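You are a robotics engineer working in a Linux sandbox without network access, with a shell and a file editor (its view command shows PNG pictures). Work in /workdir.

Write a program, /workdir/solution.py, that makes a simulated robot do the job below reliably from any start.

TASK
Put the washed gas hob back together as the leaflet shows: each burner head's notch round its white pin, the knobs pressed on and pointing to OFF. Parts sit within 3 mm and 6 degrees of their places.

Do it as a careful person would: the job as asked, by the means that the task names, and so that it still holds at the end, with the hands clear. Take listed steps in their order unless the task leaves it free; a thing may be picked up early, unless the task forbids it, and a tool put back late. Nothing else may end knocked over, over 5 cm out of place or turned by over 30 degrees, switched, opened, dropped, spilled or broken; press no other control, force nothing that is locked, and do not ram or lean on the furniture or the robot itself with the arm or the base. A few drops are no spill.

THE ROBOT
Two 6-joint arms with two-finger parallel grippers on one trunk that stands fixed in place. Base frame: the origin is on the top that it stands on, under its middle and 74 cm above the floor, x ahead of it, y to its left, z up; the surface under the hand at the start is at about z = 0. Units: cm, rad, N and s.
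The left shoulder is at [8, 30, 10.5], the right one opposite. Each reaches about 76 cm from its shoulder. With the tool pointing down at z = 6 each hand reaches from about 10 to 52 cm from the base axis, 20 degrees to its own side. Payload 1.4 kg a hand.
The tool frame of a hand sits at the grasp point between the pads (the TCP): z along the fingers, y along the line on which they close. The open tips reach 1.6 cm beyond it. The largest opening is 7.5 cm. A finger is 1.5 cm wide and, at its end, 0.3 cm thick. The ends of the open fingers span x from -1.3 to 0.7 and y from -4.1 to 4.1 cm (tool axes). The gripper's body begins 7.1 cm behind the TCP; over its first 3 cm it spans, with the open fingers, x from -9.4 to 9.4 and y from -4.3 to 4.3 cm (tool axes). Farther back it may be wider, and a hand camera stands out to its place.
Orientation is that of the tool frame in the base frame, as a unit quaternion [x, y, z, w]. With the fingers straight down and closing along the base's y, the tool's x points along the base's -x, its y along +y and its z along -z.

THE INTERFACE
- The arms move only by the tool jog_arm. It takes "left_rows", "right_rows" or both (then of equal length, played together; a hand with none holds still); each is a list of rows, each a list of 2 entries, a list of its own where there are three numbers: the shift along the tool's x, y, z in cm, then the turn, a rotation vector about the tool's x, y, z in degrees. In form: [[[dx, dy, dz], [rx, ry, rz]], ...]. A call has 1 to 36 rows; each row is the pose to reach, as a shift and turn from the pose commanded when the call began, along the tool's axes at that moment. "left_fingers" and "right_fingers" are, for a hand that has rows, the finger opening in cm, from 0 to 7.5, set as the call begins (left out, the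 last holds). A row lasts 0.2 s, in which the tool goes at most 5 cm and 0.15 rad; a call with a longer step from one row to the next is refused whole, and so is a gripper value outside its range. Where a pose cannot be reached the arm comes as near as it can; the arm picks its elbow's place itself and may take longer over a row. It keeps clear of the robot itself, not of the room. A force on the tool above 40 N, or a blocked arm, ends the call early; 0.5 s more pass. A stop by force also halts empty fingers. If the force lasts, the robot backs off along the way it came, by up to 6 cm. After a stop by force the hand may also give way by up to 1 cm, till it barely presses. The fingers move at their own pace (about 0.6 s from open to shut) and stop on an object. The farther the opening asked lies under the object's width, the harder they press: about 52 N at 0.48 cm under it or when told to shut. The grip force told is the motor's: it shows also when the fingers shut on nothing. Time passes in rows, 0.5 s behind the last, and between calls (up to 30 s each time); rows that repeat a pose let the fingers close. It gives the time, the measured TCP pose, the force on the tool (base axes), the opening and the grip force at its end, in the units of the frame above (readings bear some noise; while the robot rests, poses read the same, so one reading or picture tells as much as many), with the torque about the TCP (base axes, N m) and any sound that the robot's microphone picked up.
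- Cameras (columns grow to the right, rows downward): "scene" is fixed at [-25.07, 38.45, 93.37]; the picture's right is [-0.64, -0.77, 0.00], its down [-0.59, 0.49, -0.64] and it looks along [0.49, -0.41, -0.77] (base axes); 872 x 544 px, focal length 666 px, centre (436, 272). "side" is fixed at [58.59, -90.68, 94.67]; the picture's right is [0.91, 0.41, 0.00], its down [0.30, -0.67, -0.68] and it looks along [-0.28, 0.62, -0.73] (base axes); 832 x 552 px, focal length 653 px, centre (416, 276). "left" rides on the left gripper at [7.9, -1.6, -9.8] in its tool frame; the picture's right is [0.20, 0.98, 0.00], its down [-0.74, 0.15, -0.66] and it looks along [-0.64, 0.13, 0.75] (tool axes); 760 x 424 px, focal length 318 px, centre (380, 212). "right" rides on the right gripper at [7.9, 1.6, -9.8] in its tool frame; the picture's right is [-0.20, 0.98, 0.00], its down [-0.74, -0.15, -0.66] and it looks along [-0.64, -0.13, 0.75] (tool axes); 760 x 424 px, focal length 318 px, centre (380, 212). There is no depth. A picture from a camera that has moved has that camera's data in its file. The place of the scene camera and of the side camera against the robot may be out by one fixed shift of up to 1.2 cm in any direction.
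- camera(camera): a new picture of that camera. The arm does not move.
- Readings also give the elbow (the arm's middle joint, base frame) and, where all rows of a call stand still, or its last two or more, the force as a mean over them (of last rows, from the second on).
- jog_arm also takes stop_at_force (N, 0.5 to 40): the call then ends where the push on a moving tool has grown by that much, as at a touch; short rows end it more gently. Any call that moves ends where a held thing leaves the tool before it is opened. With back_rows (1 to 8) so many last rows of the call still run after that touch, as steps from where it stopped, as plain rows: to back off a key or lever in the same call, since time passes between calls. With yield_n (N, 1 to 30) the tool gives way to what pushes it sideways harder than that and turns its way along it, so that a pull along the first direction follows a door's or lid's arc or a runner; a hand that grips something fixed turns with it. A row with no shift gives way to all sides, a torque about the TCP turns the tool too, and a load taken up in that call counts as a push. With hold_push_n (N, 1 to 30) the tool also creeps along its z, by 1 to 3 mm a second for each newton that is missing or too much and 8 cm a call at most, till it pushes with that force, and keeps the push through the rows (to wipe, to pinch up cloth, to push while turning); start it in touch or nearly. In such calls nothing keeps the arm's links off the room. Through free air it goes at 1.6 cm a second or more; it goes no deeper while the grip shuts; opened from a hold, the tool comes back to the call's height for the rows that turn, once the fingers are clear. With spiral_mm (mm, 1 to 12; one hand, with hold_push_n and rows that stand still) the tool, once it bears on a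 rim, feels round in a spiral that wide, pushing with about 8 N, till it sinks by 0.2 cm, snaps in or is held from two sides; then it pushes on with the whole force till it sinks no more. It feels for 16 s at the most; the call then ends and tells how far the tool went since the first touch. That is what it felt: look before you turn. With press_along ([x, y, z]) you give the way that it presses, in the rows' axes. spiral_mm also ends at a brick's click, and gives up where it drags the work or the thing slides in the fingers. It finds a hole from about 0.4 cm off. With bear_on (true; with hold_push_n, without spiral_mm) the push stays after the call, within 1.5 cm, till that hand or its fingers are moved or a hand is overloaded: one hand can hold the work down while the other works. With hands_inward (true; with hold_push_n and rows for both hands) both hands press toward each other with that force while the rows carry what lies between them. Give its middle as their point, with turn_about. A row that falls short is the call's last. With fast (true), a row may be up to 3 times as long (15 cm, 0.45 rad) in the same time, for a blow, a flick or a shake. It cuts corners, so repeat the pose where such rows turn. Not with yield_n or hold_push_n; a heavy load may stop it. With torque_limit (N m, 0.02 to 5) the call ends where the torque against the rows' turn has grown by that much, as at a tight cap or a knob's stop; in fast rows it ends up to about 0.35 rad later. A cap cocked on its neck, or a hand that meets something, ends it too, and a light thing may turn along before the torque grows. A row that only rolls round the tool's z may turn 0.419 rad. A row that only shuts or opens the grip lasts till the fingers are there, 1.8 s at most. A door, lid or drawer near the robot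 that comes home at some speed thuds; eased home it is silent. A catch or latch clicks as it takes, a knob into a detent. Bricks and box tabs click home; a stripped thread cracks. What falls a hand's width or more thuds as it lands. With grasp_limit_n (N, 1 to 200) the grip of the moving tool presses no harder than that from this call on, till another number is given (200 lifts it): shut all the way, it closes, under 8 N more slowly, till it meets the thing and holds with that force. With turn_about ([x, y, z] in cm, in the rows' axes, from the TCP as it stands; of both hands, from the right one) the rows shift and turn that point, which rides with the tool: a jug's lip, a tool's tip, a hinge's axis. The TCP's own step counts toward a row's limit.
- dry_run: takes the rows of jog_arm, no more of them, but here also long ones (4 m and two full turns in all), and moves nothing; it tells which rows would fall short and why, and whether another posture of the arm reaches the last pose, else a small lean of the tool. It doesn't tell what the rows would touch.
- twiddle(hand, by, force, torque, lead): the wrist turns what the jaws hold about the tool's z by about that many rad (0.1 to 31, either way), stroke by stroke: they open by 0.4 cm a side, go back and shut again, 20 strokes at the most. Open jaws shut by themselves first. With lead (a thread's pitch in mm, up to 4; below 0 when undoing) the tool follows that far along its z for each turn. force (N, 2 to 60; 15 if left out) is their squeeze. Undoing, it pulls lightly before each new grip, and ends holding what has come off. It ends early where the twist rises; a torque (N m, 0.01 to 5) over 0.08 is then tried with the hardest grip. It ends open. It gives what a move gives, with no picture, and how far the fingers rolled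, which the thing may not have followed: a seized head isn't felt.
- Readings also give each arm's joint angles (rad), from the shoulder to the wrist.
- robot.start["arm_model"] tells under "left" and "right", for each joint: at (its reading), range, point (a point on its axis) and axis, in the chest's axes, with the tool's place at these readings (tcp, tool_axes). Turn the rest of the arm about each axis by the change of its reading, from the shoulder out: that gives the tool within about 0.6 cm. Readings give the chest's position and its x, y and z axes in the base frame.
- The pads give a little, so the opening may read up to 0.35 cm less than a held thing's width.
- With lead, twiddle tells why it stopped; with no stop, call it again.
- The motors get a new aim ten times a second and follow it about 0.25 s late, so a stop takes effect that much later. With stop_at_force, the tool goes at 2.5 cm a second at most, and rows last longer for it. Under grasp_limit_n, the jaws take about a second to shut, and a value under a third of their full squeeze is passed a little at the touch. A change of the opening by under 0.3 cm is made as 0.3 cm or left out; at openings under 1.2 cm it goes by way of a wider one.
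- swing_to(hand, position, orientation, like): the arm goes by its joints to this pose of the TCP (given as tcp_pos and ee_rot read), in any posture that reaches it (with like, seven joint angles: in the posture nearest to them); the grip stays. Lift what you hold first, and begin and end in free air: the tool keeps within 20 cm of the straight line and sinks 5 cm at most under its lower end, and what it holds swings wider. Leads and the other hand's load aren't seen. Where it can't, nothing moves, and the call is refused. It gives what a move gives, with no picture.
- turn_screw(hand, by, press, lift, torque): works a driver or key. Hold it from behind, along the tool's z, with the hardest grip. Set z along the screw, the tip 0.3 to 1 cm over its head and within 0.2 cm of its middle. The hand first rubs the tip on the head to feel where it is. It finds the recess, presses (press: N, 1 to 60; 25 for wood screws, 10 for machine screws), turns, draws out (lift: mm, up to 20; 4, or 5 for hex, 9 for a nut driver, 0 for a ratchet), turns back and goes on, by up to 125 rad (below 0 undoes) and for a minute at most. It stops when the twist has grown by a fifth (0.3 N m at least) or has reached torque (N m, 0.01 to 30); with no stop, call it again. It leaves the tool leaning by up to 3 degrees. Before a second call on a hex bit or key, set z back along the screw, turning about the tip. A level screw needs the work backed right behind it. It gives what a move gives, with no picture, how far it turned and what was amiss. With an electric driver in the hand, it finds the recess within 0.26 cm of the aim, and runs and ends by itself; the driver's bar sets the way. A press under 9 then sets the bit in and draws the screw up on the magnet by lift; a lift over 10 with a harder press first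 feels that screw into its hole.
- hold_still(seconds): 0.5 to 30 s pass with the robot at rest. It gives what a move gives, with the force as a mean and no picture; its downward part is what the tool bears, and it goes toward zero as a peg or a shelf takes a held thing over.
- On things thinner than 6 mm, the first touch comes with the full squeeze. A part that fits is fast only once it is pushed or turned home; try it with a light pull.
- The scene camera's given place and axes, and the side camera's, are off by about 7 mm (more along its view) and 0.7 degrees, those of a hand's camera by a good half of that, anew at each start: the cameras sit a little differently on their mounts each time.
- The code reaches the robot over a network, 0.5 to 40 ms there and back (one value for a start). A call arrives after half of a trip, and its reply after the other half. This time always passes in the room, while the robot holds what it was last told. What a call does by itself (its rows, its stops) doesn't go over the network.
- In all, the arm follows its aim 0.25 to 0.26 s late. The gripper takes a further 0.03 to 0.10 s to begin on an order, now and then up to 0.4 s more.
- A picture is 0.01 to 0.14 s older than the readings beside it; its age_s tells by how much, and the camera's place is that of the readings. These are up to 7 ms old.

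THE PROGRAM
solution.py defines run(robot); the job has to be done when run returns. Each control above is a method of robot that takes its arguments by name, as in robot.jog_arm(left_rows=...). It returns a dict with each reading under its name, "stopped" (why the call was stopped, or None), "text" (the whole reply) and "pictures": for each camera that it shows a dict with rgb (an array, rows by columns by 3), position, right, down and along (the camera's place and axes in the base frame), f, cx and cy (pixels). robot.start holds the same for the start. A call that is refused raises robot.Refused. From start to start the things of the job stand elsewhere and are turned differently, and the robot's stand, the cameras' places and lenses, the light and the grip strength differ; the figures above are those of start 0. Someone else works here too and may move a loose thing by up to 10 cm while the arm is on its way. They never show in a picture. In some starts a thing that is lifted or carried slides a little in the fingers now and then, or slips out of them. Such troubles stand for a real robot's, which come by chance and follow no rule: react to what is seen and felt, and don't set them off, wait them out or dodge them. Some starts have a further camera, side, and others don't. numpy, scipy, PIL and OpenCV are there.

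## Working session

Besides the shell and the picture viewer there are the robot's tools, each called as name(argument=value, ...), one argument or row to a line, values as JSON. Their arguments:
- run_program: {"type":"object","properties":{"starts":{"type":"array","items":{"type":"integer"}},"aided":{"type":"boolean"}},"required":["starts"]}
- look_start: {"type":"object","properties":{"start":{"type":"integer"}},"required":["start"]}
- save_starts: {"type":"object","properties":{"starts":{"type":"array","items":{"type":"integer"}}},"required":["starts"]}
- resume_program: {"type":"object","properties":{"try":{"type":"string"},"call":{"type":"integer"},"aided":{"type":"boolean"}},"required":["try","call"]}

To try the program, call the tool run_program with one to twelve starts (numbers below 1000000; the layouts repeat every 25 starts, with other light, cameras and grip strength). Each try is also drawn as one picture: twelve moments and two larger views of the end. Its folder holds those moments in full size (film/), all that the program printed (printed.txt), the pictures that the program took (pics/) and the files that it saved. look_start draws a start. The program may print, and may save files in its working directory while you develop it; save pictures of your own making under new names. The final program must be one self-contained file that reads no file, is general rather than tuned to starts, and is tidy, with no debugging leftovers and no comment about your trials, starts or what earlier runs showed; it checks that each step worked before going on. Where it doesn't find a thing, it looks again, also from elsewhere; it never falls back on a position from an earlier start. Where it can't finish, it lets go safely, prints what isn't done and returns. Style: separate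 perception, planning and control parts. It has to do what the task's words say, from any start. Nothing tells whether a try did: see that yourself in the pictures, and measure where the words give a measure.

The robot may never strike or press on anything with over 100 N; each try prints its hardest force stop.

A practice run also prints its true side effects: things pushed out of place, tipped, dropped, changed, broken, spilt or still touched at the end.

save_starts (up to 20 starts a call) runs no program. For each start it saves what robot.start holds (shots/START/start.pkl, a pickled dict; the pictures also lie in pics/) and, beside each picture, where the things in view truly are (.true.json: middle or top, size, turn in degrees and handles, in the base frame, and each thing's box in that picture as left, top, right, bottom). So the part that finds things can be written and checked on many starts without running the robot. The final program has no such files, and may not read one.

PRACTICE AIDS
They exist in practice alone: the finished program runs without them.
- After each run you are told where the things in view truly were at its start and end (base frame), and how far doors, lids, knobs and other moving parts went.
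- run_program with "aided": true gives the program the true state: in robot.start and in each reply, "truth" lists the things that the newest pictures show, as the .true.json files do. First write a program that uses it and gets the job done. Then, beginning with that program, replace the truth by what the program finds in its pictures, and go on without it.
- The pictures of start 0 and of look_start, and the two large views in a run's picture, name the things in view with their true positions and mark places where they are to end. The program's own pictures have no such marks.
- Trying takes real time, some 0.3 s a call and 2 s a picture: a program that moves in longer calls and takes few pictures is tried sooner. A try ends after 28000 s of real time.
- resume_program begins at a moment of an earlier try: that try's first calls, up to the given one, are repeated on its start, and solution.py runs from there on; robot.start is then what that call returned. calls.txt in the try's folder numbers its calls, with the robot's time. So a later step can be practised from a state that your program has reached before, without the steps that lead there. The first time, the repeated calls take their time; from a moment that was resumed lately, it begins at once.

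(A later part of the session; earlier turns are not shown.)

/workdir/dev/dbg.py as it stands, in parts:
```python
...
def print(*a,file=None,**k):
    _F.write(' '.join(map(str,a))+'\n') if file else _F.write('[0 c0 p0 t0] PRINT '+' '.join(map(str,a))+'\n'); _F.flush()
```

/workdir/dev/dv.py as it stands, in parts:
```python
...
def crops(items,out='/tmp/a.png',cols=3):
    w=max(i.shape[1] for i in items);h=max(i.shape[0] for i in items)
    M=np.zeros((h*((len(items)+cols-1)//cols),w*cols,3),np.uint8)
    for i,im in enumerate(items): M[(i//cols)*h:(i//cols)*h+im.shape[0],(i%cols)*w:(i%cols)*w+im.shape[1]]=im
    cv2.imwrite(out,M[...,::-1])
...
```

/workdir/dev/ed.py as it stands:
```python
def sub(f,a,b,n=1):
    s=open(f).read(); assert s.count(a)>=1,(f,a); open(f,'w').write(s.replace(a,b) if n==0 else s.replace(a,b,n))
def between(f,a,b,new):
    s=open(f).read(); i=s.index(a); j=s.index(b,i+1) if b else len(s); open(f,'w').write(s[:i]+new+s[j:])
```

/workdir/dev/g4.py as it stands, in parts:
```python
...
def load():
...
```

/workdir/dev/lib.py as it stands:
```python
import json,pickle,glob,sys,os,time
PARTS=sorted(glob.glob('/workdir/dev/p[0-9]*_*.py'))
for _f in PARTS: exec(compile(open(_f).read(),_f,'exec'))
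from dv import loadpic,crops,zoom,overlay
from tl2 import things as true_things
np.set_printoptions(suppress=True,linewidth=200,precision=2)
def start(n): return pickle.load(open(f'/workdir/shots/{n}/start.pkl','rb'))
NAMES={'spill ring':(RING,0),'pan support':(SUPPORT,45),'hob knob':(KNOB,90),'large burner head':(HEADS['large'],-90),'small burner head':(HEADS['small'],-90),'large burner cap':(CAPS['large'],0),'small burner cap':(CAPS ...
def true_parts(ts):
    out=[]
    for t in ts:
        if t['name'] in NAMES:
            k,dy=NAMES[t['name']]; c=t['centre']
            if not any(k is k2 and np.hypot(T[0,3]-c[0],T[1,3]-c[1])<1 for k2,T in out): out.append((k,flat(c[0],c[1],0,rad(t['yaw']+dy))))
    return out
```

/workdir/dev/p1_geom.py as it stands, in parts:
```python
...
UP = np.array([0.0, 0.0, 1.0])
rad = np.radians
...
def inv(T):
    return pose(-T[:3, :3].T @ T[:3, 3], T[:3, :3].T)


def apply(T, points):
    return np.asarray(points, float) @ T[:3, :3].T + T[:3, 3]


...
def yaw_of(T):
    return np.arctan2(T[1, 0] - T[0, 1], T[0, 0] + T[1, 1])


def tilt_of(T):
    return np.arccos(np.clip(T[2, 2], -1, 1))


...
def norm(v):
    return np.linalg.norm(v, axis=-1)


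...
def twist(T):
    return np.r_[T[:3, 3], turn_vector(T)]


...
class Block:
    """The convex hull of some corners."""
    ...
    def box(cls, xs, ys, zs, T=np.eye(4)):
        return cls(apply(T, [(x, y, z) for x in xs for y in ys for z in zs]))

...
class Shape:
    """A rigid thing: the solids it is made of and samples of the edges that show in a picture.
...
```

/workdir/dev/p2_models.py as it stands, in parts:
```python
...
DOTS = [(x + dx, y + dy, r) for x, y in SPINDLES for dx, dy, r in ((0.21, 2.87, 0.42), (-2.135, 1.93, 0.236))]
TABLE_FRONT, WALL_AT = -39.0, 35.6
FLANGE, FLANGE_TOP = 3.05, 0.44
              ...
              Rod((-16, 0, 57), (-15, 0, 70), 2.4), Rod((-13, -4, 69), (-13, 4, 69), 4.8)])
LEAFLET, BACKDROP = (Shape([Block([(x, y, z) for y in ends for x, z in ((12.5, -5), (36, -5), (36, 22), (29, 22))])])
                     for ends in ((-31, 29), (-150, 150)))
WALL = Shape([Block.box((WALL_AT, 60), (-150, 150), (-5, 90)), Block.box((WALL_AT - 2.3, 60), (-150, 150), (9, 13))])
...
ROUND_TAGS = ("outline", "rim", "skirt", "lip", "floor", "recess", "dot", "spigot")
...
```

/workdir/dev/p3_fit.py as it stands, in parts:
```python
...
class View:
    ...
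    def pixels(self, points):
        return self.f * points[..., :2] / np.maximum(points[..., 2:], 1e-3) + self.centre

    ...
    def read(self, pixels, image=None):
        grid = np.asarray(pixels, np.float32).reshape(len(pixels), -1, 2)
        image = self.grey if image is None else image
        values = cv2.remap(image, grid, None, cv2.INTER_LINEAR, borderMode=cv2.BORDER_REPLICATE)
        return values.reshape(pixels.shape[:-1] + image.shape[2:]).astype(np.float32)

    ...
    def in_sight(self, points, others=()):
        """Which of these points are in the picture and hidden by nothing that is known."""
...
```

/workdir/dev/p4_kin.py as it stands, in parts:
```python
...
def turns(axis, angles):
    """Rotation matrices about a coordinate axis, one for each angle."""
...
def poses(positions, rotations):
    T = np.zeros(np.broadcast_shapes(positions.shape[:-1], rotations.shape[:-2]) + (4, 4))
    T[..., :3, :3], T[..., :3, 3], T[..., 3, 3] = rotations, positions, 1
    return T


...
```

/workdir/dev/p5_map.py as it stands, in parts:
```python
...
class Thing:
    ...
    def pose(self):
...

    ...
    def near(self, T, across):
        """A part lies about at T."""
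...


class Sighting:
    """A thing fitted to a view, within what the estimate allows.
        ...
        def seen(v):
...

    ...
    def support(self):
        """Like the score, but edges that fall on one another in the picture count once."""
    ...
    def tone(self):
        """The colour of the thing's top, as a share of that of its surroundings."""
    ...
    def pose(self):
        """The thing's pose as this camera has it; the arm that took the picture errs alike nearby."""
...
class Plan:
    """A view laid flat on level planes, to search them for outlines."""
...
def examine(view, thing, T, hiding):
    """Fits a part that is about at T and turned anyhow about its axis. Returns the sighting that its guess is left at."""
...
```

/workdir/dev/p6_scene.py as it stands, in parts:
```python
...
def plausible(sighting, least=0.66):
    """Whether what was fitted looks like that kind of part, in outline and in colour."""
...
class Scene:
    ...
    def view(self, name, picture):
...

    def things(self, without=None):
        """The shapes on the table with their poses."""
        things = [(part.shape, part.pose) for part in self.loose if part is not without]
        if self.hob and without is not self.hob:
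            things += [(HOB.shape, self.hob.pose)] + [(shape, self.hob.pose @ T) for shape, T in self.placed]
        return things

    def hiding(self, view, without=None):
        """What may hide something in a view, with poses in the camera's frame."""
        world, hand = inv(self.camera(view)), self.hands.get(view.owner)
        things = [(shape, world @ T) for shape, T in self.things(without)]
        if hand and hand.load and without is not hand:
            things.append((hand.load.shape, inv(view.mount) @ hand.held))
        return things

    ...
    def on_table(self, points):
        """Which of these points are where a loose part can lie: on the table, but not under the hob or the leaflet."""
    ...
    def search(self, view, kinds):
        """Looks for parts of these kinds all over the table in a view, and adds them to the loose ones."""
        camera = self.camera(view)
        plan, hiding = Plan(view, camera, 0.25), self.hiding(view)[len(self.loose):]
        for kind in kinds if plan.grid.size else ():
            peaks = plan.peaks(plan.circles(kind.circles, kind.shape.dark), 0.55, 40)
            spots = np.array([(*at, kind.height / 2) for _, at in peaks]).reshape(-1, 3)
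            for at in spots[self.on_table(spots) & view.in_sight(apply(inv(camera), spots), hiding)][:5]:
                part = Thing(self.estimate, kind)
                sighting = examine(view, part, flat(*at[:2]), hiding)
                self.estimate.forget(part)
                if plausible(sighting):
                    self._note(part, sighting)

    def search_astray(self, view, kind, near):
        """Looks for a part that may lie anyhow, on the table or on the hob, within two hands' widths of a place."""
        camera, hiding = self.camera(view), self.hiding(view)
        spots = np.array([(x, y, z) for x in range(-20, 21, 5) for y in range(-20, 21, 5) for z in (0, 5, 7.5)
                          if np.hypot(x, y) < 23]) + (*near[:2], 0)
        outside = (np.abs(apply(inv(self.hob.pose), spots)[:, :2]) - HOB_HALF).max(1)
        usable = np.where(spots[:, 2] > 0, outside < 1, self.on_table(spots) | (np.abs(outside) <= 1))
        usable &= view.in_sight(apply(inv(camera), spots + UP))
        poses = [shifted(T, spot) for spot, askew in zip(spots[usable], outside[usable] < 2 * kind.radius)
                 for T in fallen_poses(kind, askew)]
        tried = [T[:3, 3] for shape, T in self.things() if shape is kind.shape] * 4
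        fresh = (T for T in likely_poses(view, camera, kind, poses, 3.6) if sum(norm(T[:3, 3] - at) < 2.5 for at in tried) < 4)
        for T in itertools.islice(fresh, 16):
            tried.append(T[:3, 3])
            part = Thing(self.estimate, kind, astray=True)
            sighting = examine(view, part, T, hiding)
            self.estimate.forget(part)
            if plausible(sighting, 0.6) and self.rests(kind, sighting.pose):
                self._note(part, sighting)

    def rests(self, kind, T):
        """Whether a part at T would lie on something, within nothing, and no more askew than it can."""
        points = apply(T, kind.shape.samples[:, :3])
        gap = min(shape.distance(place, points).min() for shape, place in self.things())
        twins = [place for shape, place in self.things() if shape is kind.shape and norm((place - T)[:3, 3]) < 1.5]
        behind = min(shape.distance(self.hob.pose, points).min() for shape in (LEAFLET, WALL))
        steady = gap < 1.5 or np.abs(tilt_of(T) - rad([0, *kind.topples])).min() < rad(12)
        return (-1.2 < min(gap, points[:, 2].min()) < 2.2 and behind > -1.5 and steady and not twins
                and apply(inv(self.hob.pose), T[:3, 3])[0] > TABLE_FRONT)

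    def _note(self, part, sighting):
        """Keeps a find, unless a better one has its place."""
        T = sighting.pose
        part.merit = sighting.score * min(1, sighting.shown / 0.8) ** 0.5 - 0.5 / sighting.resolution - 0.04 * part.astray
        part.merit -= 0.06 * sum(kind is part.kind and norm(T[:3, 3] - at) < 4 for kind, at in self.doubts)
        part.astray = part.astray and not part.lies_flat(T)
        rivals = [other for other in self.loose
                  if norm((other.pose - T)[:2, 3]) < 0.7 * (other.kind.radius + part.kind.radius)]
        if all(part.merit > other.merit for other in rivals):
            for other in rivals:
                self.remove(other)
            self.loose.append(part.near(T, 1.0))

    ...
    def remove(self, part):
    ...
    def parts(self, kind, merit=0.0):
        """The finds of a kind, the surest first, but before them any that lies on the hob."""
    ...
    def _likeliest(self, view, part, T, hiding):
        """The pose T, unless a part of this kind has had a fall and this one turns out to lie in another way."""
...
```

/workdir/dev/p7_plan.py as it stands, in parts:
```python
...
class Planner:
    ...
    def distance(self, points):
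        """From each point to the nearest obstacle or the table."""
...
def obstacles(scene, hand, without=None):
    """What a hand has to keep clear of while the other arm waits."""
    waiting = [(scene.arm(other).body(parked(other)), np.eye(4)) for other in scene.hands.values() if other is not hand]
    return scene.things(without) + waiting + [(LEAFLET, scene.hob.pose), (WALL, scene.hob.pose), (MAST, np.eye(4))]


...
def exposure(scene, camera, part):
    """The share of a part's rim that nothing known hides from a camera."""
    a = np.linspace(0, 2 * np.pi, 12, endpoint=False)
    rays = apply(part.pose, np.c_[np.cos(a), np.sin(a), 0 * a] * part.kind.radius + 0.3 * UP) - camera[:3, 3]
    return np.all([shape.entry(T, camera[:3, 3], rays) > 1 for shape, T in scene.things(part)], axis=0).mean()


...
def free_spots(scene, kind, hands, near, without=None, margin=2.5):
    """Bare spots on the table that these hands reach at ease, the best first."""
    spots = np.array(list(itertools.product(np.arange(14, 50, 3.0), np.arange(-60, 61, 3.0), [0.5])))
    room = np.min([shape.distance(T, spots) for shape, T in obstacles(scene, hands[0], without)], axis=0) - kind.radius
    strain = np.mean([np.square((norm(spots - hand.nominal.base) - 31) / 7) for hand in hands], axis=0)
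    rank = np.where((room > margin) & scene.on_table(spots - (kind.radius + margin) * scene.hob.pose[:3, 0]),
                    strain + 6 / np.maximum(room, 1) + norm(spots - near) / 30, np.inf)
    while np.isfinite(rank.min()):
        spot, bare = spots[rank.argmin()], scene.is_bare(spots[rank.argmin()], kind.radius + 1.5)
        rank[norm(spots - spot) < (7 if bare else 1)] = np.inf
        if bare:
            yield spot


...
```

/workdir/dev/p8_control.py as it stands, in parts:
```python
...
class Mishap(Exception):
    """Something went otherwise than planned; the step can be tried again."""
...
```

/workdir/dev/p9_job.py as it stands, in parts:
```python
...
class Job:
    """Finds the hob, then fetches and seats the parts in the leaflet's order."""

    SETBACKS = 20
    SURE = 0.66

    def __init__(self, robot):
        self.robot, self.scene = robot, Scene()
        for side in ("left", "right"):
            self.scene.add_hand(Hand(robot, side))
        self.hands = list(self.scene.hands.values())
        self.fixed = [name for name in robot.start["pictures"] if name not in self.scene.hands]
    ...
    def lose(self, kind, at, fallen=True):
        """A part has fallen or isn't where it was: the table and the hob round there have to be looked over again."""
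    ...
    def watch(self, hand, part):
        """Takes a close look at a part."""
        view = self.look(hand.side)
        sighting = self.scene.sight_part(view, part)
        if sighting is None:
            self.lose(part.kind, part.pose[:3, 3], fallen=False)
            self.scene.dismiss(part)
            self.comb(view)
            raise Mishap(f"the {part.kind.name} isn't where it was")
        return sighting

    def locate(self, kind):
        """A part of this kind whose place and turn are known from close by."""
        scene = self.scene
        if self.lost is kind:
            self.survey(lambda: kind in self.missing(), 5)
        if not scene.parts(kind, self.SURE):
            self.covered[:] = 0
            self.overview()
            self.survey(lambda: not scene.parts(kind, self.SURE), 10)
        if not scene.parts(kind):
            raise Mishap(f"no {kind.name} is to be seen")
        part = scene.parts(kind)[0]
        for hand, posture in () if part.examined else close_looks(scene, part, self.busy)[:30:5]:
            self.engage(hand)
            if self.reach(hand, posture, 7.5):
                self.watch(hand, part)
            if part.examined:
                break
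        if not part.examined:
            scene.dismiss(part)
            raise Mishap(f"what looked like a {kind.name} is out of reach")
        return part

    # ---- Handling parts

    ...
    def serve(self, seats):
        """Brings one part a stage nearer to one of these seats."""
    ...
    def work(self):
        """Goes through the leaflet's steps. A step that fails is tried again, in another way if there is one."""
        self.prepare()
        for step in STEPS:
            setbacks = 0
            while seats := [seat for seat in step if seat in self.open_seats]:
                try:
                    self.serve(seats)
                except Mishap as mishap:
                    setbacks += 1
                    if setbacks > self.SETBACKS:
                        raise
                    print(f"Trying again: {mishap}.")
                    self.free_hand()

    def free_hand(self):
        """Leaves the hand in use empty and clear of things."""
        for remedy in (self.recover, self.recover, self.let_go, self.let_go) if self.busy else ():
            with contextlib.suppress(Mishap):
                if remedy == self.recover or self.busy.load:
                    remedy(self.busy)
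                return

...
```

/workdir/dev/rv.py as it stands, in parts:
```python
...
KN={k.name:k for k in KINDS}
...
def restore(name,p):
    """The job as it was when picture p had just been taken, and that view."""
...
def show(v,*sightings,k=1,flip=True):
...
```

```bash
cd /workdir/dev; cat > /tmp/q3.py <<'E'
from rv import *
j,v=restore(sys.argv[1],int(sys.argv[2])); sc=j.scene; kind=KN[sys.argv[3]]; sc.fallen={kind} if len(sys.argv)<6 else set()
tr=np.array(eval(sys.argv[4])); part=min(sc.parts(kind),key=lambda p:norm(p.pose[:2,3]-tr)); print(twist(part.pose),part.examined,part.astray)
hiding,before=sc.hiding(v,part),part.pose
s0=Sighting(v,part.near(before,1.0),hiding=hiding,tags=ROUND_TAGS); 
def tell(s): print(s.pose[:3,3],'%.0f'%np.degrees(tilt_of(s.pose)),'sc %.2f sup %.2f shown %.2f'%(s.score,s.support(),s.shown),s.tone(),plausible(s,0.6),'res %.0f'%s.resolution)
tell(s0); T=sc._likeliest(v,part,s0.pose,hiding); s=examine(v,part,T,hiding); tell(s)
crops([show(v,s,k=2)],cols=1)
E
./py /tmp/q3.py 021_start7 67 'small burner head' 15,9 && cp /tmp/a.png /tmp/b.png;  ./py /tmp/q3.py 021_start3 61 'large burner head' 43,25 no
```

```text
[15.05  8.95  2.02 -1.61 -0.11 -0.24] False True
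[15.25  8.51  1.78] 90 sc 0.45 sup 0.53 shown 0.47 [0.64 0.64 0.66] False res 17
[14.91  8.9   0.91] 36 sc 0.36 sup 0.31 shown 0.57 [0.54 0.53 0.51] False res 16
[42.46 25.4   0.    0.    0.   -0.08] False False
[43.06 25.2  -0.01] 0 sc 0.87 sup 0.87 shown 1.00 [3.47 3.3  3.15] False res 15
[43.07 25.2  -0.  ] 0 sc 0.94 sup 0.93 shown 1.00 [3.51 3.5  3.16] False res 15
```

View /tmp/b.png

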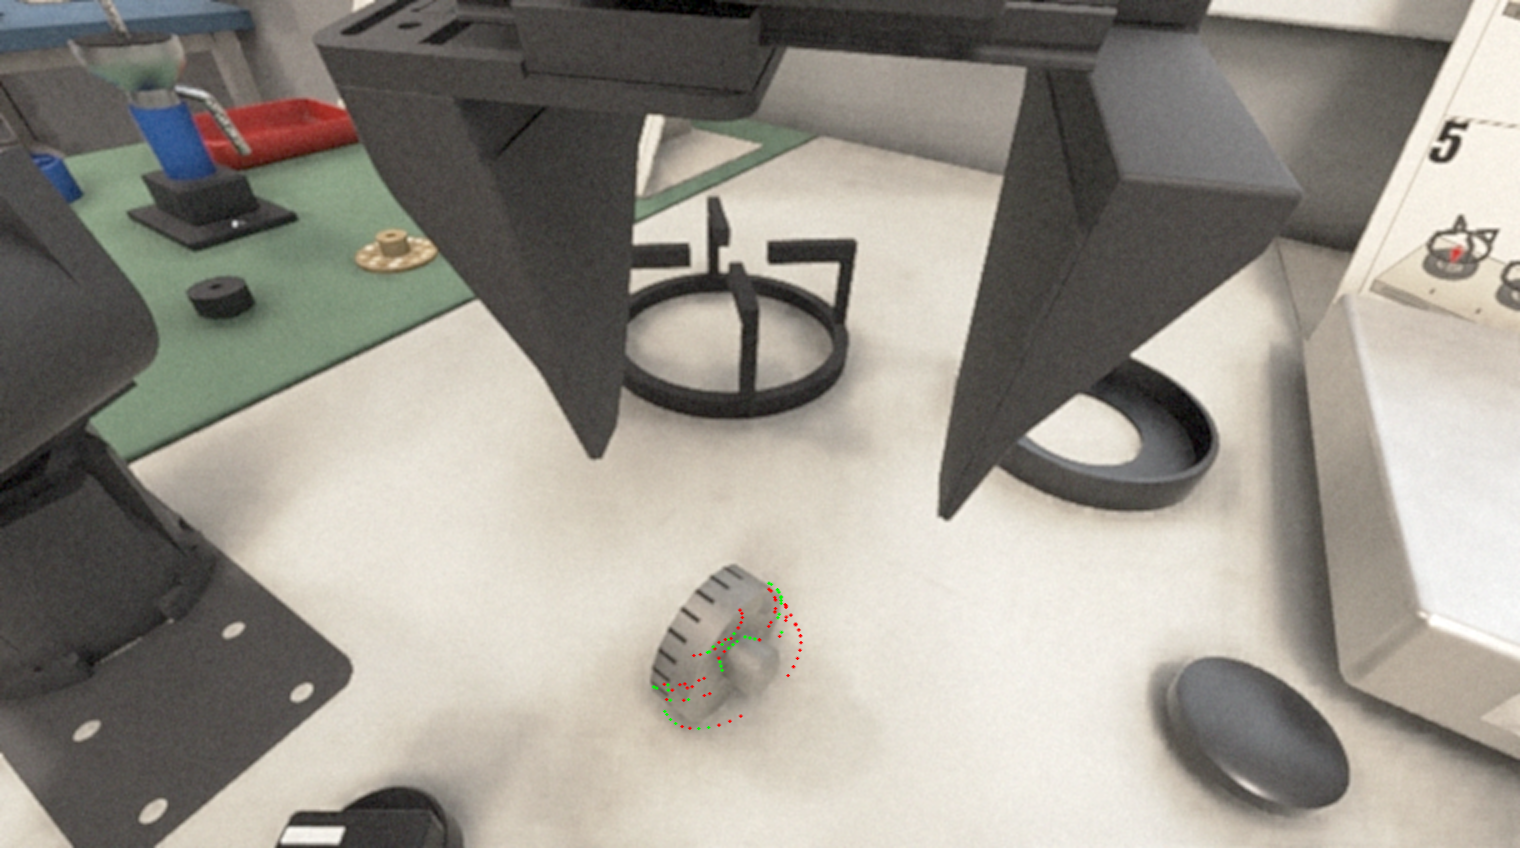

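View /tmp/a.png

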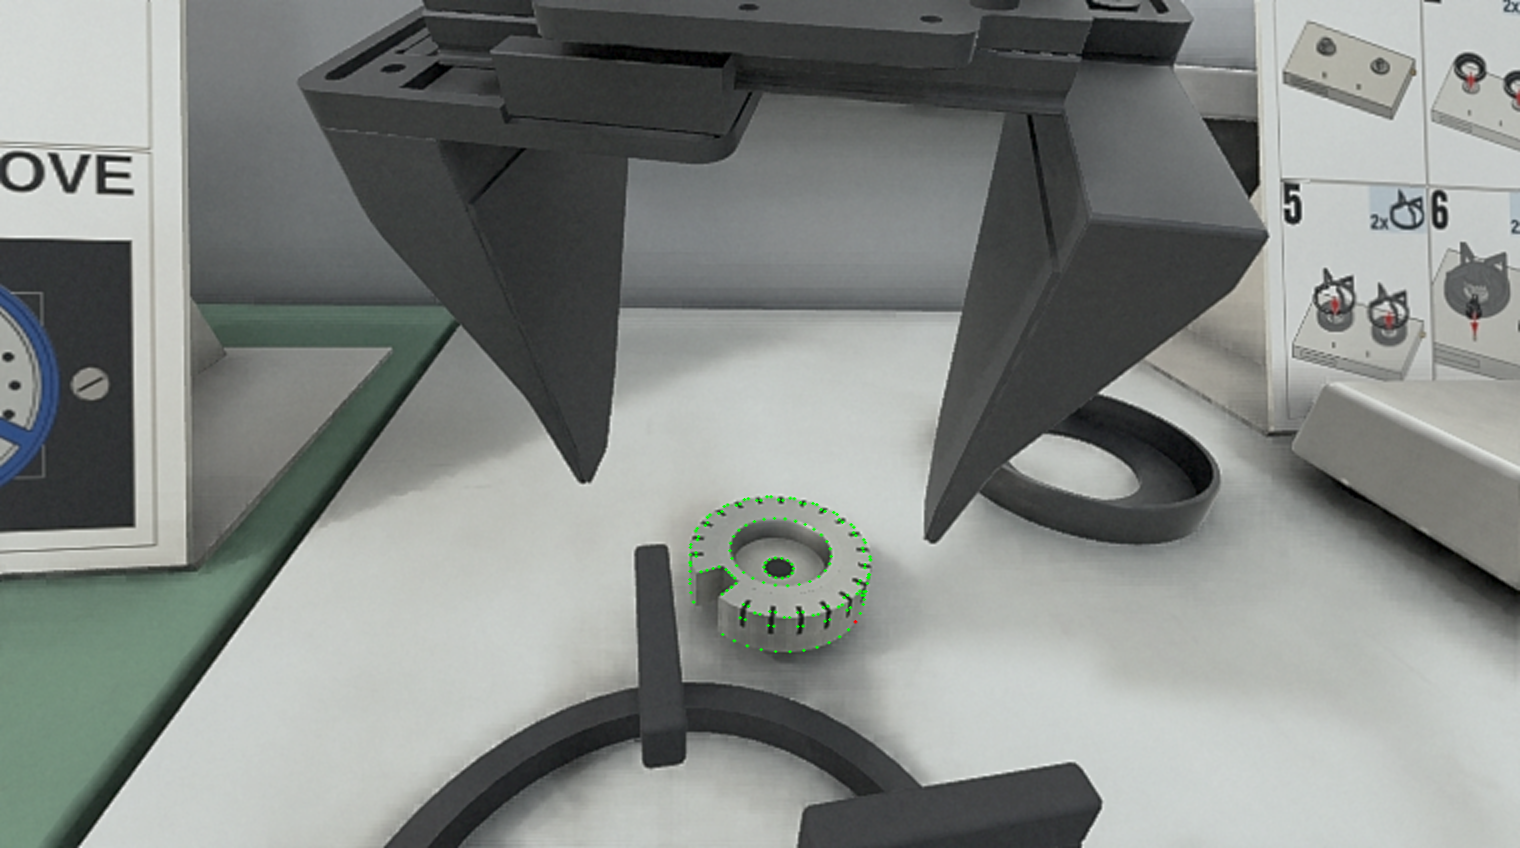

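```bash
cd /workdir/dev; cat >> /tmp/q3.py <<'E'
around=np.linspace(0,2*np.pi,40,endpoint=False); print(part.astray)
for r,h,own in ((kind.face[0],kind.face[1],[]),(kind.radius+1.6,0,[(kind.shape,s.seen)])):
    P=apply(s.seen,np.c_[r*np.cos(around),r*np.sin(around),0*around+h]); ok=v.in_sight(P,own); print(ok.sum(),v.read(v.pixels(P[ok]),v.rgb)[:,1],v.read(v.pixels(P),v.rgb)[:,1])
E
./py /tmp/q3.py 021_start3 61 'large burner head' 43,25 no
```

```text
[42.46 25.4   0.    0.    0.   -0.08] False False
[43.06 25.2  -0.01] 0 sc 0.87 sup 0.87 shown 1.00 [3.47 3.3  3.15] False res 15
[43.07 25.2  -0.  ] 0 sc 0.94 sup 0.93 shown 1.00 [3.51 3.5  3.16] False res 15
False
40 [ 64.  75. 130. 117. 136. 139. 139. 141. 135. 143. 147. 147. 150. 142. 149. 150. 147. 148. 147. 149. 149. 147. 141. 138. 137. 134. 132. 129. 128. 126. 123. 124. 122. 120. 119. 119. 121. 125. 123.
  55.] [ 64.  75. 130. 117. 136. 139. 139. 141. 135. 143. 147. 147. 150. 142. 149. 150. 147. 148. 147. 149. 149. 147. 141. 138. 137. 134. 132. 129. 128. 126. 123. 124. 122. 120. 119. 119. 121. 125. 123.
  55.]
29 [ 37.  36.  25.  24.  24.  24.  23.  31.  28. 115. 134. 157. 172. 169. 151. 137. 133. 130. 127. 123. 141. 147.  39.  38.  37.  37.  38.  38.  38.] [ 37.  36.  25.  24.  24.  24.  23.  31.  28. 115. 134. 157. 172. 169. 151. 137. 133. 130. 127. 123. 144. 146. 151. 121.  97.  70.  62.  62. 126. 118.  61. 141. 147.  39.  38.  37.  37.  38.  38.
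  38.]
```

```bash
cd /workdir/dev; ./py rv.py 021_start12 raw 31 32 && echo ok; sed -n 108,118p ../runs/021_start12/calls.txt | cut -c1-200; ls ../shots/12/pics
```

```text
ok
108 160.7 s jog_arm
109 161.6 s jog_arm
110 161.7 s dry_run
111 165.2 s jog_arm
112 166.1 s jog_arm
113 167.7 s jog_arm
114 167.7 s camera
115 170.0 s dry_run
116 172.0 s jog_arm
117 172.8 s swing_to
118 172.9 s dry_run
000_left.json
000_left.png
000_left.true.json
000_right.json
000_right.png
000_right.true.json
000_scene.json
000_scene.png
000_scene.true.json
000_side.json
000_side.png
000_side.true.json
```

View /tmp/a.png

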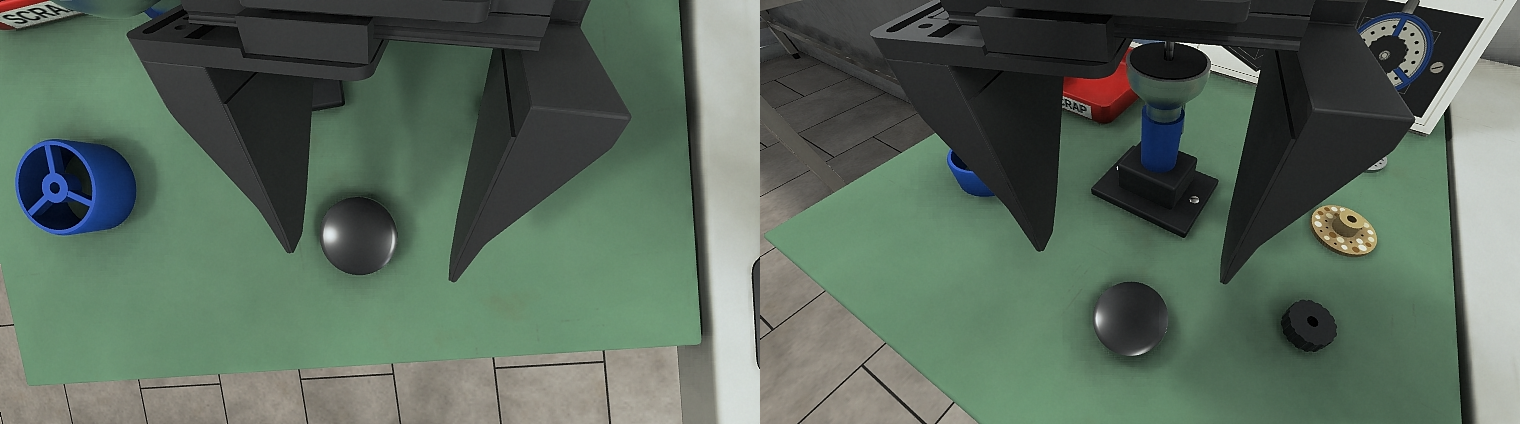

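View /workdir/runs/021_start12/film.png

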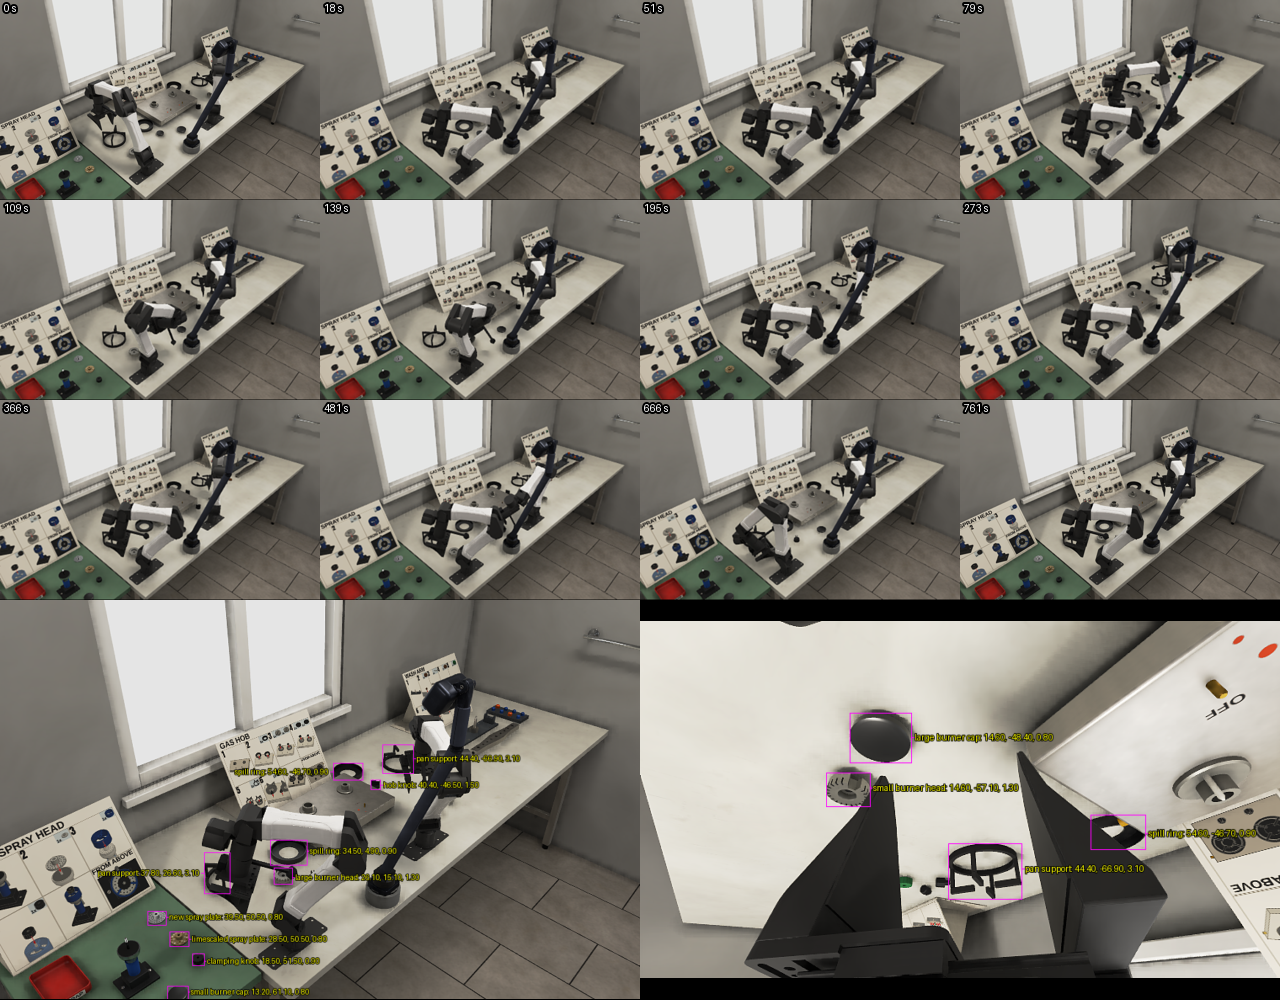

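```bash
cd /workdir/dev; cat > /tmp/q4.py <<'E'
from lib import *
import json
H=pickle.load(open('hobs.pkl','rb')); own=[]; other={}
for n in range(25):
    P=H[n][0]; seen={}
    for f in glob.glob(f'/workdir/shots/{n}/pics/*.true.json'):
        d=json.load(open(f)); d=d if isinstance(d,list) else d.get('things',d)
        for t in d: seen[(t['name'],tuple(t['centre']))]=t
    for (name,c),t in seen.items():
        p=apply(inv(P),c)
        if name in NAMES: own.append((*p[:2],NAMES[name][0].radius,n))
        else: other.setdefault(name,[]).append((*p,*t['size']))
    print(n,twist(P)[:2].round(),round(np.degrees(yaw_of(P))),end='; ')
own=np.array(own); print(); print('own',(own[:,:2]-own[:,2:3]).min(0),(own[:,:2]+own[:,2:3]).max(0),own[:,:2].min(0),own[:,:2].max(0))
print(np.sort(own[:,1])[-12:],np.sort(own[:,1])[:12])
for k,v in other.items(): v=np.array(v); print(k,len(v),v[:,:3].min(0),v[:,:3].max(0),v[0,3:])
E
./py /tmp/q4.py
```

```text
0 [ 38. -21.] 0; 1 [ 38. -21.] 0; 2 [ 38. -21.] 0; 3 [ 38. -21.] 0; 4 [33. 34.] 0; 5 [ 38. -26.] 0; 6 [ 38. -21.] 0; 7 [ 38. -26.] 0; 8 [ 38. -21.] 0; 9 [35. -9.] 45; 10 [ 38. -21.] 0; 11 [38. 39.] 0; 12 [ 38. -21.] 0; 13 [ 38. -21.] 0; 14 [ 33. -26.] 0; 15 [ 38. -21.] 0; 16 [35. -9.] 45; 17 [38. 39.] 0; 18 [38. 39.] 0; 19 [ 38. -26.] 0; 20 [ 38. -21.] 0; 21 [ 38. -21.] 0; 22 [33. 34.] 0; 23 [ 33. -26.] 0; 24 [ 38. -21.] 0; 
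own [-39.08 -55.31] [25.43 58.76] [-36.78 -48.41] [21.09 51.86]
[47.64 47.69 48.19 48.95 49.2  49.3  49.6  49.95 50.64 51.07 51.7  51.86] [-48.41 -48.3  -48.09 -48.01 -47.89 -47.55 -47.3  -47.21 -47.07 -46.46 -46.16 -46.16]
new spray plate 18 [ 1.05 71.48 -4.35] [ 1.4  71.58 -4.04] [4.9 4.9 1.6]
hob leaflet 12 [ 23.09 -10.09   8.15] [26.    6.35  8.31] [42.  19.3 26.5]
limescaled spray plate 17 [-9.95 71.46 -4.3 ] [-9.6  71.59 -4.  ] [4.9 4.9 1.6]
clamping knob 12 [-19.95  72.45  -4.16] [-19.6   72.61  -3.87] [2.8 2.8 1.7]
spray head leaflet 13 [17.96 86.42  8.13] [18.36 86.58  8.45] [42.  19.3 26.5]
bearing ring 35 [-10.26 -67.54  -4.62] [ -9.67 -59.86  -4.33] [3.2 3.  0.9]
thumb nut 16 [ -2.24 -64.03  -4.25] [ -1.66 -63.88  -3.98] [3.6 3.6 1.8]
end plug 12 [  5.35 -66.81  -4.13] [  5.88 -59.6   -3.92] [2.2 2.2 3.3]
wash arm 1 [-11.19 -93.92  -3.87] [-11.19 -93.92  -3.87] [38.   5.4  2.4]
```

```bash
cd /workdir/dev; cat > /tmp/e.py <<'E'
from ed import *
# tone
between('p5_map.py','    def tone(self):','    @property\n    def pose(self):\n        """The thing\'s pose as this camera','''    def tone(self):
        """The colour of the thing's top, as a share of that of the bare ground round it."""
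        kind, hiding = self.thing.kind, self.targets[0].others(self.fit.x)
        around = turns(2, rad(range(0, 360, 9)))[:, 0]
        face = kind.face[0] * around + kind.face[1] * UP
        ground = np.concatenate([(kind.radius + gap + 2 * self.thing.astray) * around for gap in (1.3, 2.1, 2.9)])
        colours = []
        for points, others in ((face, hiding), (ground, [*hiding, (kind.shape, self.seen)])):
            points = apply(self.seen, points)
            points = points[self.view.in_sight(points, others)]
            if not len(points):
                return np.ones(3)
            colours.append(np.median(self.view.read(self.view.pixels(points), self.view.rgb), axis=0) + 1)
        return colours[0] / colours[1]

''')
E
cat ed.py; ./py /tmp/e.py; sed -n '/def tone/,/^class Plan/p' p5_map.py; cat s13.py s21.py | head -60; ls ../runs | cut -d_ -f1 | uniq -c | tail -12
```

```text
def sub(f,a,b,n=1):
    s=open(f).read(); assert s.count(a)>=1,(f,a); open(f,'w').write(s.replace(a,b) if n==0 else s.replace(a,b,n))
def between(f,a,b,new):
    s=open(f).read(); i=s.index(a); j=s.index(b,i+1) if b else len(s); open(f,'w').write(s[:i]+new+s[j:])
    def tone(self):
        """The colour of the thing's top, as a share of that of the bare ground round it."""
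        kind, hiding = self.thing.kind, self.targets[0].others(self.fit.x)
        around = turns(2, rad(range(0, 360, 9)))[:, 0]
        face = kind.face[0] * around + kind.face[1] * UP
        ground = np.concatenate([(kind.radius + gap + 2 * self.thing.astray) * around for gap in (1.3, 2.1, 2.9)])
        colours = []
        for points, others in ((face, hiding), (ground, [*hiding, (kind.shape, self.seen)])):
            points = apply(self.seen, points)
            points = points[self.view.in_sight(points, others)]
            if not len(points):
                return np.ones(3)
            colours.append(np.median(self.view.read(self.view.pixels(points), self.view.rgb), axis=0) + 1)
        return colours[0] / colours[1]

    @property
    def pose(self):
        """The thing's pose as this camera has it; the arm that took the picture errs alike nearby."""
        return self.view.place(self.thing.estimate.of(self.view.owner)) @ self.seen


class Plan:
from rv import *
import resource
cases=[('019_start14',73,SUPPORT),('019_start14',82,SUPPORT),('019_start23',75,SUPPORT),('019_start17',61,CAPS['small']),('019_start17',65,CAPS['small']),('019_start18',46,CAPS['large']),('019_start18',56,CAPS['small'])]
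ims=[]
for n,p,kind in cases:
    j,v=restore(n,p); sc=j.scene
    cam=sc.camera(v); part=min(sc.parts(kind),key=lambda q:norm(q.pose[:3,3]-cam[:3,3]))
    hiding,before=sc.hiding(v,part),part.pose
    print(n,p,'examined',part.examined,'at',before[:3,3])
    ss=[]
    if part.examined:
        s=Sighting(v,part,hiding=hiding); print('  first',round(s.score,2),round(s.shown,2),round(s.surprise,1),s.pose[:3,3]); ss.append(s)
    s=Sighting(v,part.near(before,1.0),hiding=hiding,tags=ROUND_TAGS); print('  round',round(s.score,2),round(s.shown,2),round(s.surprise,1),s.pose[:3,3]); s0=s
    s=examine(v,part,s.pose,hiding); print('  exam',round(s.score,2),round(s.shown,2),round(s.surprise,1),s.pose[:3,3],'tone',s.tone(),plausible(s,.6))
    c=v.pixels(s.seen[None,:3,3])[0].astype(int)
    for q in (s0,s):
        im=overlay(v,q.fit.edges,2,gamma=.7); w=300 if kind is SUPPORT else 150
        x0=np.clip(2*c[0]-w,0,im.shape[1]-2*w); y0=np.clip(2*c[1]-w,0,im.shape[0]-2*w); ims.append(cv2.resize(im[y0:y0+2*w,x0:x0+2*w][::-1,::-1],(400,400)))
crops(ims,cols=4)
from rv import *
# replay every watch that failed, and the gauge that failed
for n,p,kind in [('019_start14',73,SUPPORT),('019_start14',82,SUPPORT),('019_start23',75,SUPPORT),('019_start17',61,CAPS['small']),('019_start17',65,CAPS['small']),('019_start18',46,CAPS['large']),('019_start18',56,CAPS['small'])]:
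    j,v=restore(n,p); sc=j.scene; cam=sc.camera(v); part=min(sc.parts(kind),key=lambda q:norm(q.pose[:3,3]-cam[:3,3]))
    t=time.time(); s=sc.sight_part(v,part); print(n,p,s and (round(s.score,2),round(s.surprise,1),s.pose[:3,3]),round(time.time()-t,1))
j,v=restore('019_start17',92); sc=j.scene
s=Sighting(v,sc.hob,sc.placed,hiding=sc.hiding(v,sc.hob)); print(s.score,s.surprise,s.doubt)
for n,p in (('019_start17',30),('019_start21',26),('019_start23',26)):
    j,v=restore(n,p); sc=j.scene; h=sc.hands[v.owner]; t=time.time(); T=sc.sight_load(v); print(twist(inv(h.held)@T),measure(v,RING,inv(v.mount)@T,.05,.01).score,time.time()-t)
      2 010
      1 011
      1 012
      2 013
      1 014
      2 015
      6 016
     12 017
      3 018
     12 019
      8 020
      4 021
```

```bash
cd /workdir/dev; cat > /tmp/e.py <<'E'
from ed import *
# neighbours
between('p2_models.py','LEAFLET, BACKDROP = ','WALL = ','''SLOPES = [Block([(x, y, z) for y in ends for x, z in ((12.5, -5), (36, -5), (36, 22), (29, 22))])
          for ends in ((-150, 150), (-31, 29), (64, 150), (-150, -63))]
BACKDROP = Shape(SLOPES[:1])
STANDS = Shape([*SLOPES[1:], Block.box((-17, 36), (80, 150), (-5, 15))])  # the leaflets and the next table's tall things
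''')
sub('p2_models.py','TABLE_FRONT, WALL_AT = -39.0, 35.6','TABLE_FRONT, TABLE_SIDE, WALL_AT = -39.0, 57.0, 35.6')
sub('p6_scene.py','(LEAFLET, WALL)','(STANDS, WALL)')
sub('p7_plan.py','(LEAFLET, scene.hob.pose)','(STANDS, scene.hob.pose)')
sub('p7_plan.py','''    rank = np.where((room > margin) & scene.on_table(spots - (kind.radius + margin) * scene.hob.pose[:3, 0]),
                    strain + 6 / np.maximum(room, 1) + norm(spots - near) / 30, np.inf)
''','''    x, y, _ = apply(inv(scene.hob.pose), spots).T
    room = np.min([room, x - TABLE_FRONT - kind.radius, TABLE_SIDE - np.abs(y) - kind.radius], axis=0)
    rank = np.where(room > margin, strain + 6 / np.maximum(room, 1) + norm(spots - near) / 30, np.inf)
''')
sub('p7_plan.py','''    spots = np.array(list(itertools.product(np.arange(14, 50, 3.0), np.arange(-60, 61, 3.0), [0.5])))
''','''    spots = np.array(list(itertools.product(np.arange(14, 50, 3.0), np.arange(-60, 61, 3.0), [0.5])))
    spots = spots[scene.on_table(spots)]
''')
# doubtful astray finds
sub('p5_map.py','''    @property
    def toppled(self):''','''    @property
    def doubtful(self):
        """Whether it is an unconfirmed find of the kind that is often mistaken."""
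        return self.astray and not self.examined and self.merit < 1

    @property
    def toppled(self):''')
sub('p6_scene.py','''        """The shapes on the table with their poses."""
        things = [(part.shape, part.pose) for part in self.loose if part is not without]
''','''        """The shapes on the table with their poses."""
        things = [(part.shape, part.pose) for part in self.loose if part is not without and (doubtful or not part.doubtful)]
''')
sub('p6_scene.py','def things(self, without=None):','def things(self, without=None, doubtful=True):')
sub('p6_scene.py','for shape, T in self.things(without)]\n        if hand and','for shape, T in self.things(without, doubtful=False)]\n        if hand and')
sub('p6_scene.py','''        plan, hiding = Plan(view, camera, 0.25), self.hiding(view)[len(self.loose):]
''','''        plan, hiding = Plan(view, camera, 0.25), self.hiding(view)[sum(not part.doubtful for part in self.loose):]
''')
sub('p6_scene.py','''self.rests(kind, sighting.pose):
                self._note(part, sighting)''','''self.rests(kind, sighting.pose):
                self._note(part, sighting, 0.06 * np.exp(-np.square(norm(T[:2, 3] - near[:2]) / 12)))''')
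sub('p6_scene.py','def _note(self, part, sighting):','def _note(self, part, sighting, bonus=0.0):')
sub('p6_scene.py',' - 0.5 / sighting.resolution - 0.04 * part.astray',' - 0.5 / sighting.resolution + bonus')
sub('p6_scene.py','''        gap = min(shape.distance(place, points).min() for shape, place in self.things())
        twins = [place for shape, place in self.things() if shape is kind.shape and norm((place - T)[:3, 3]) < 1.5]
''','''        things = self.things(doubtful=False)
        gap = min(shape.distance(place, points).min() for shape, place in things)
        twins = [place for shape, place in things if shape is kind.shape and norm((place - T)[:3, 3]) < 1.5]
''')
sub('p6_scene.py',"tried = [T[:3, 3] for shape, T in self.things() if shape is kind.shape] * 4","tried = [T[:3, 3] for shape, T in self.things(doubtful=False) if shape is kind.shape] * 4")
sub('p7_plan.py',"for shape, T in scene.things(part)], axis=0).mean()","for shape, T in scene.things(part, False)], axis=0).mean()")
sub('p9_job.py','''            self.lose(part.kind, part.pose[:3, 3], fallen=False)
''','''            if part.examined or self.lost is not part.kind:
                self.lose(part.kind, part.pose[:3, 3], fallen=False)
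''')
sub('p9_job.py','''            raise Mishap(f"what looked like a {kind.name} is out of reach")
''','''            raise Mishap(f"what looked like a {kind.name} is out of reach")
        for other in [other for other in scene.loose if other.doubtful]:
            scene.remove(other)
''')
# bounded loop
between('p9_job.py','            setbacks = 0\n','    def free_hand','''            for attempt in itertools.count():
                seats = [seat for seat in step if seat in self.open_seats]
                if not seats:
                    break
                if attempt == self.ATTEMPTS:
                    raise Mishap(f"{seats[0].name} can't be put in its place")
                try:
                    self.serve(seats)
                except Mishap as mishap:
                    print(f"Trying again: {mishap}.")
                    self.free_hand()

''')
sub('p9_job.py','SETBACKS = 20','ATTEMPTS = 28')
E
./py /tmp/e.py; grep -n "LEAFLET\|BACKDROP" *.py | head; sed -n '/^def toppled_holds/,/^def like/p' p7_plan.py
```

```text
g2.py:9:        obs=[(HOB.shape,P),(LEAFLET,P),(WALL,P),(MAST,np.eye(4))]+[(k2.shape,T2) for j,(k2,T2) in enumerate(tp) if j!=i and order.index(k2.family)>=order.index(k.family)]
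g3.py:7:        obs=[(HOB.shape,P),(LEAFLET,P),(WALL,P),(MAST,np.eye(4))]
p2_models.py:179:BACKDROP = Shape(SLOPES[:1])
p7_plan.py:255:    postures = Planner(arm, obstacles(scene, hand) + [(BACKDROP, scene.hob.pose)]).lookouts()
s12.py:6:    if d.min()<4: print(next((k.name for k in KINDS+[HOB] if k.shape is sh),'leaflet' if sh is LEAFLET else '?'),d.min(),P.spheres[d.argmin()])
s3.py:8:        obs=[(HOB.shape,P),(LEAFLET,P),(WALL,P),(MAST,np.eye(4))]+[(k2.shape,T2) for j,(k2,T2) in enumerate(tp) if j!=i and order.index(k2.family)>=order.index(k.family)]
x1.py:29:        arm=sc.arm(h); pl=Planner(arm,sc.things()+[(LEAFLET,P),(WALL,P),(MAST,np.eye(4))])
def toppled_holds(part):
    """Ways to hold a toppled part round its waist, the fingers shutting along a level line, each with its lean."""
    kind, T = part.kind, part.pose
    (x, y, z), width = apply(T, kind.waist), 2 * kind.radius - 0.05
    across = np.arctan2(T[1, 2], T[0, 2]) + rad(range(0, 360, 20 if tilt_of(T) > rad(165) else 180))
    for heading, lean in itertools.product(across, range(-45, 46, 5)):
        hold = Hold((x, y), heading, lean, max(0.17, z - 0.9), width, min(7.5, width + 2), 0)
        hold.tool, hold.away, hold.cost = inv(T) @ hold.tool, T[2, :3], (lean / 28) ** 2
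        yield hold


def plan_righting(scene, part, hand, failed):
    """The best grasp that turns a toppled part as far upright as the hand can, and lets it go low over a bare spot."""
    kind, options = part.kind, list(toppled_holds(part))
    planner = Planner(scene.arm(hand), obstacles(scene, hand, part), options[0].opening)
    tools = part.pose @ np.array([hold.tool for hold in options])
    costs = planner.rate(tools) + planner.rate(poses(tools[:, :3, 3] + PICK_RISE * UP, tools[:, :3, :3]))
    costs += [hold.cost for hold in options] + failure_costs(hand, tools[None], failed)
    turnings = []
    for i, lean in itertools.product(np.flatnonzero(np.isfinite(costs)), range(-70, 71, 5)):
        T = kind.lying(tool_axes(0, rad(lean)) @ options[i].tool[:3, :3].T)
        fall = max(0.15, 0.5 - (carried(T @ options[i].tool, planner.spheres)[:, 2] - planner.spheres[:, 3]).min())
        tilt = np.degrees(tilt_of(T))
        turnings.append((costs[i] + tilt / 6 + 8 * (tilt > 80) + 1.5 * fall + (lean / 40) ** 2, i, shifted(T, fall * UP)))
    frames = np.array([flat(*spot[:2], 0, rad(yaw)) for yaw in range(0, 360, 15)
                       for spot in itertools.islice(free_spots(scene, kind, [hand], part.pose[:3, 3], part, 4), 3)])
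    best = Grasp(hand, None, None, None, np.inf)
    for cost, i, T in sorted(turnings, key=lambda each: each[0])[:150] if len(frames) else ():
        if cost < best.cost:
            tools = frames @ T @ options[i].tool
            total = cost + planner.rate(tools) + planner.rate(poses(tools[:, :3, 3] + PICK_RISE * UP, tools[:, :3, :3]))
            best = min(best, Grasp(hand, options[i], part.pose, frames[total.argmin()] @ T, total.min()),
                       key=lambda grasp: grasp.cost)
    return best


def like(period, T, planned):
```

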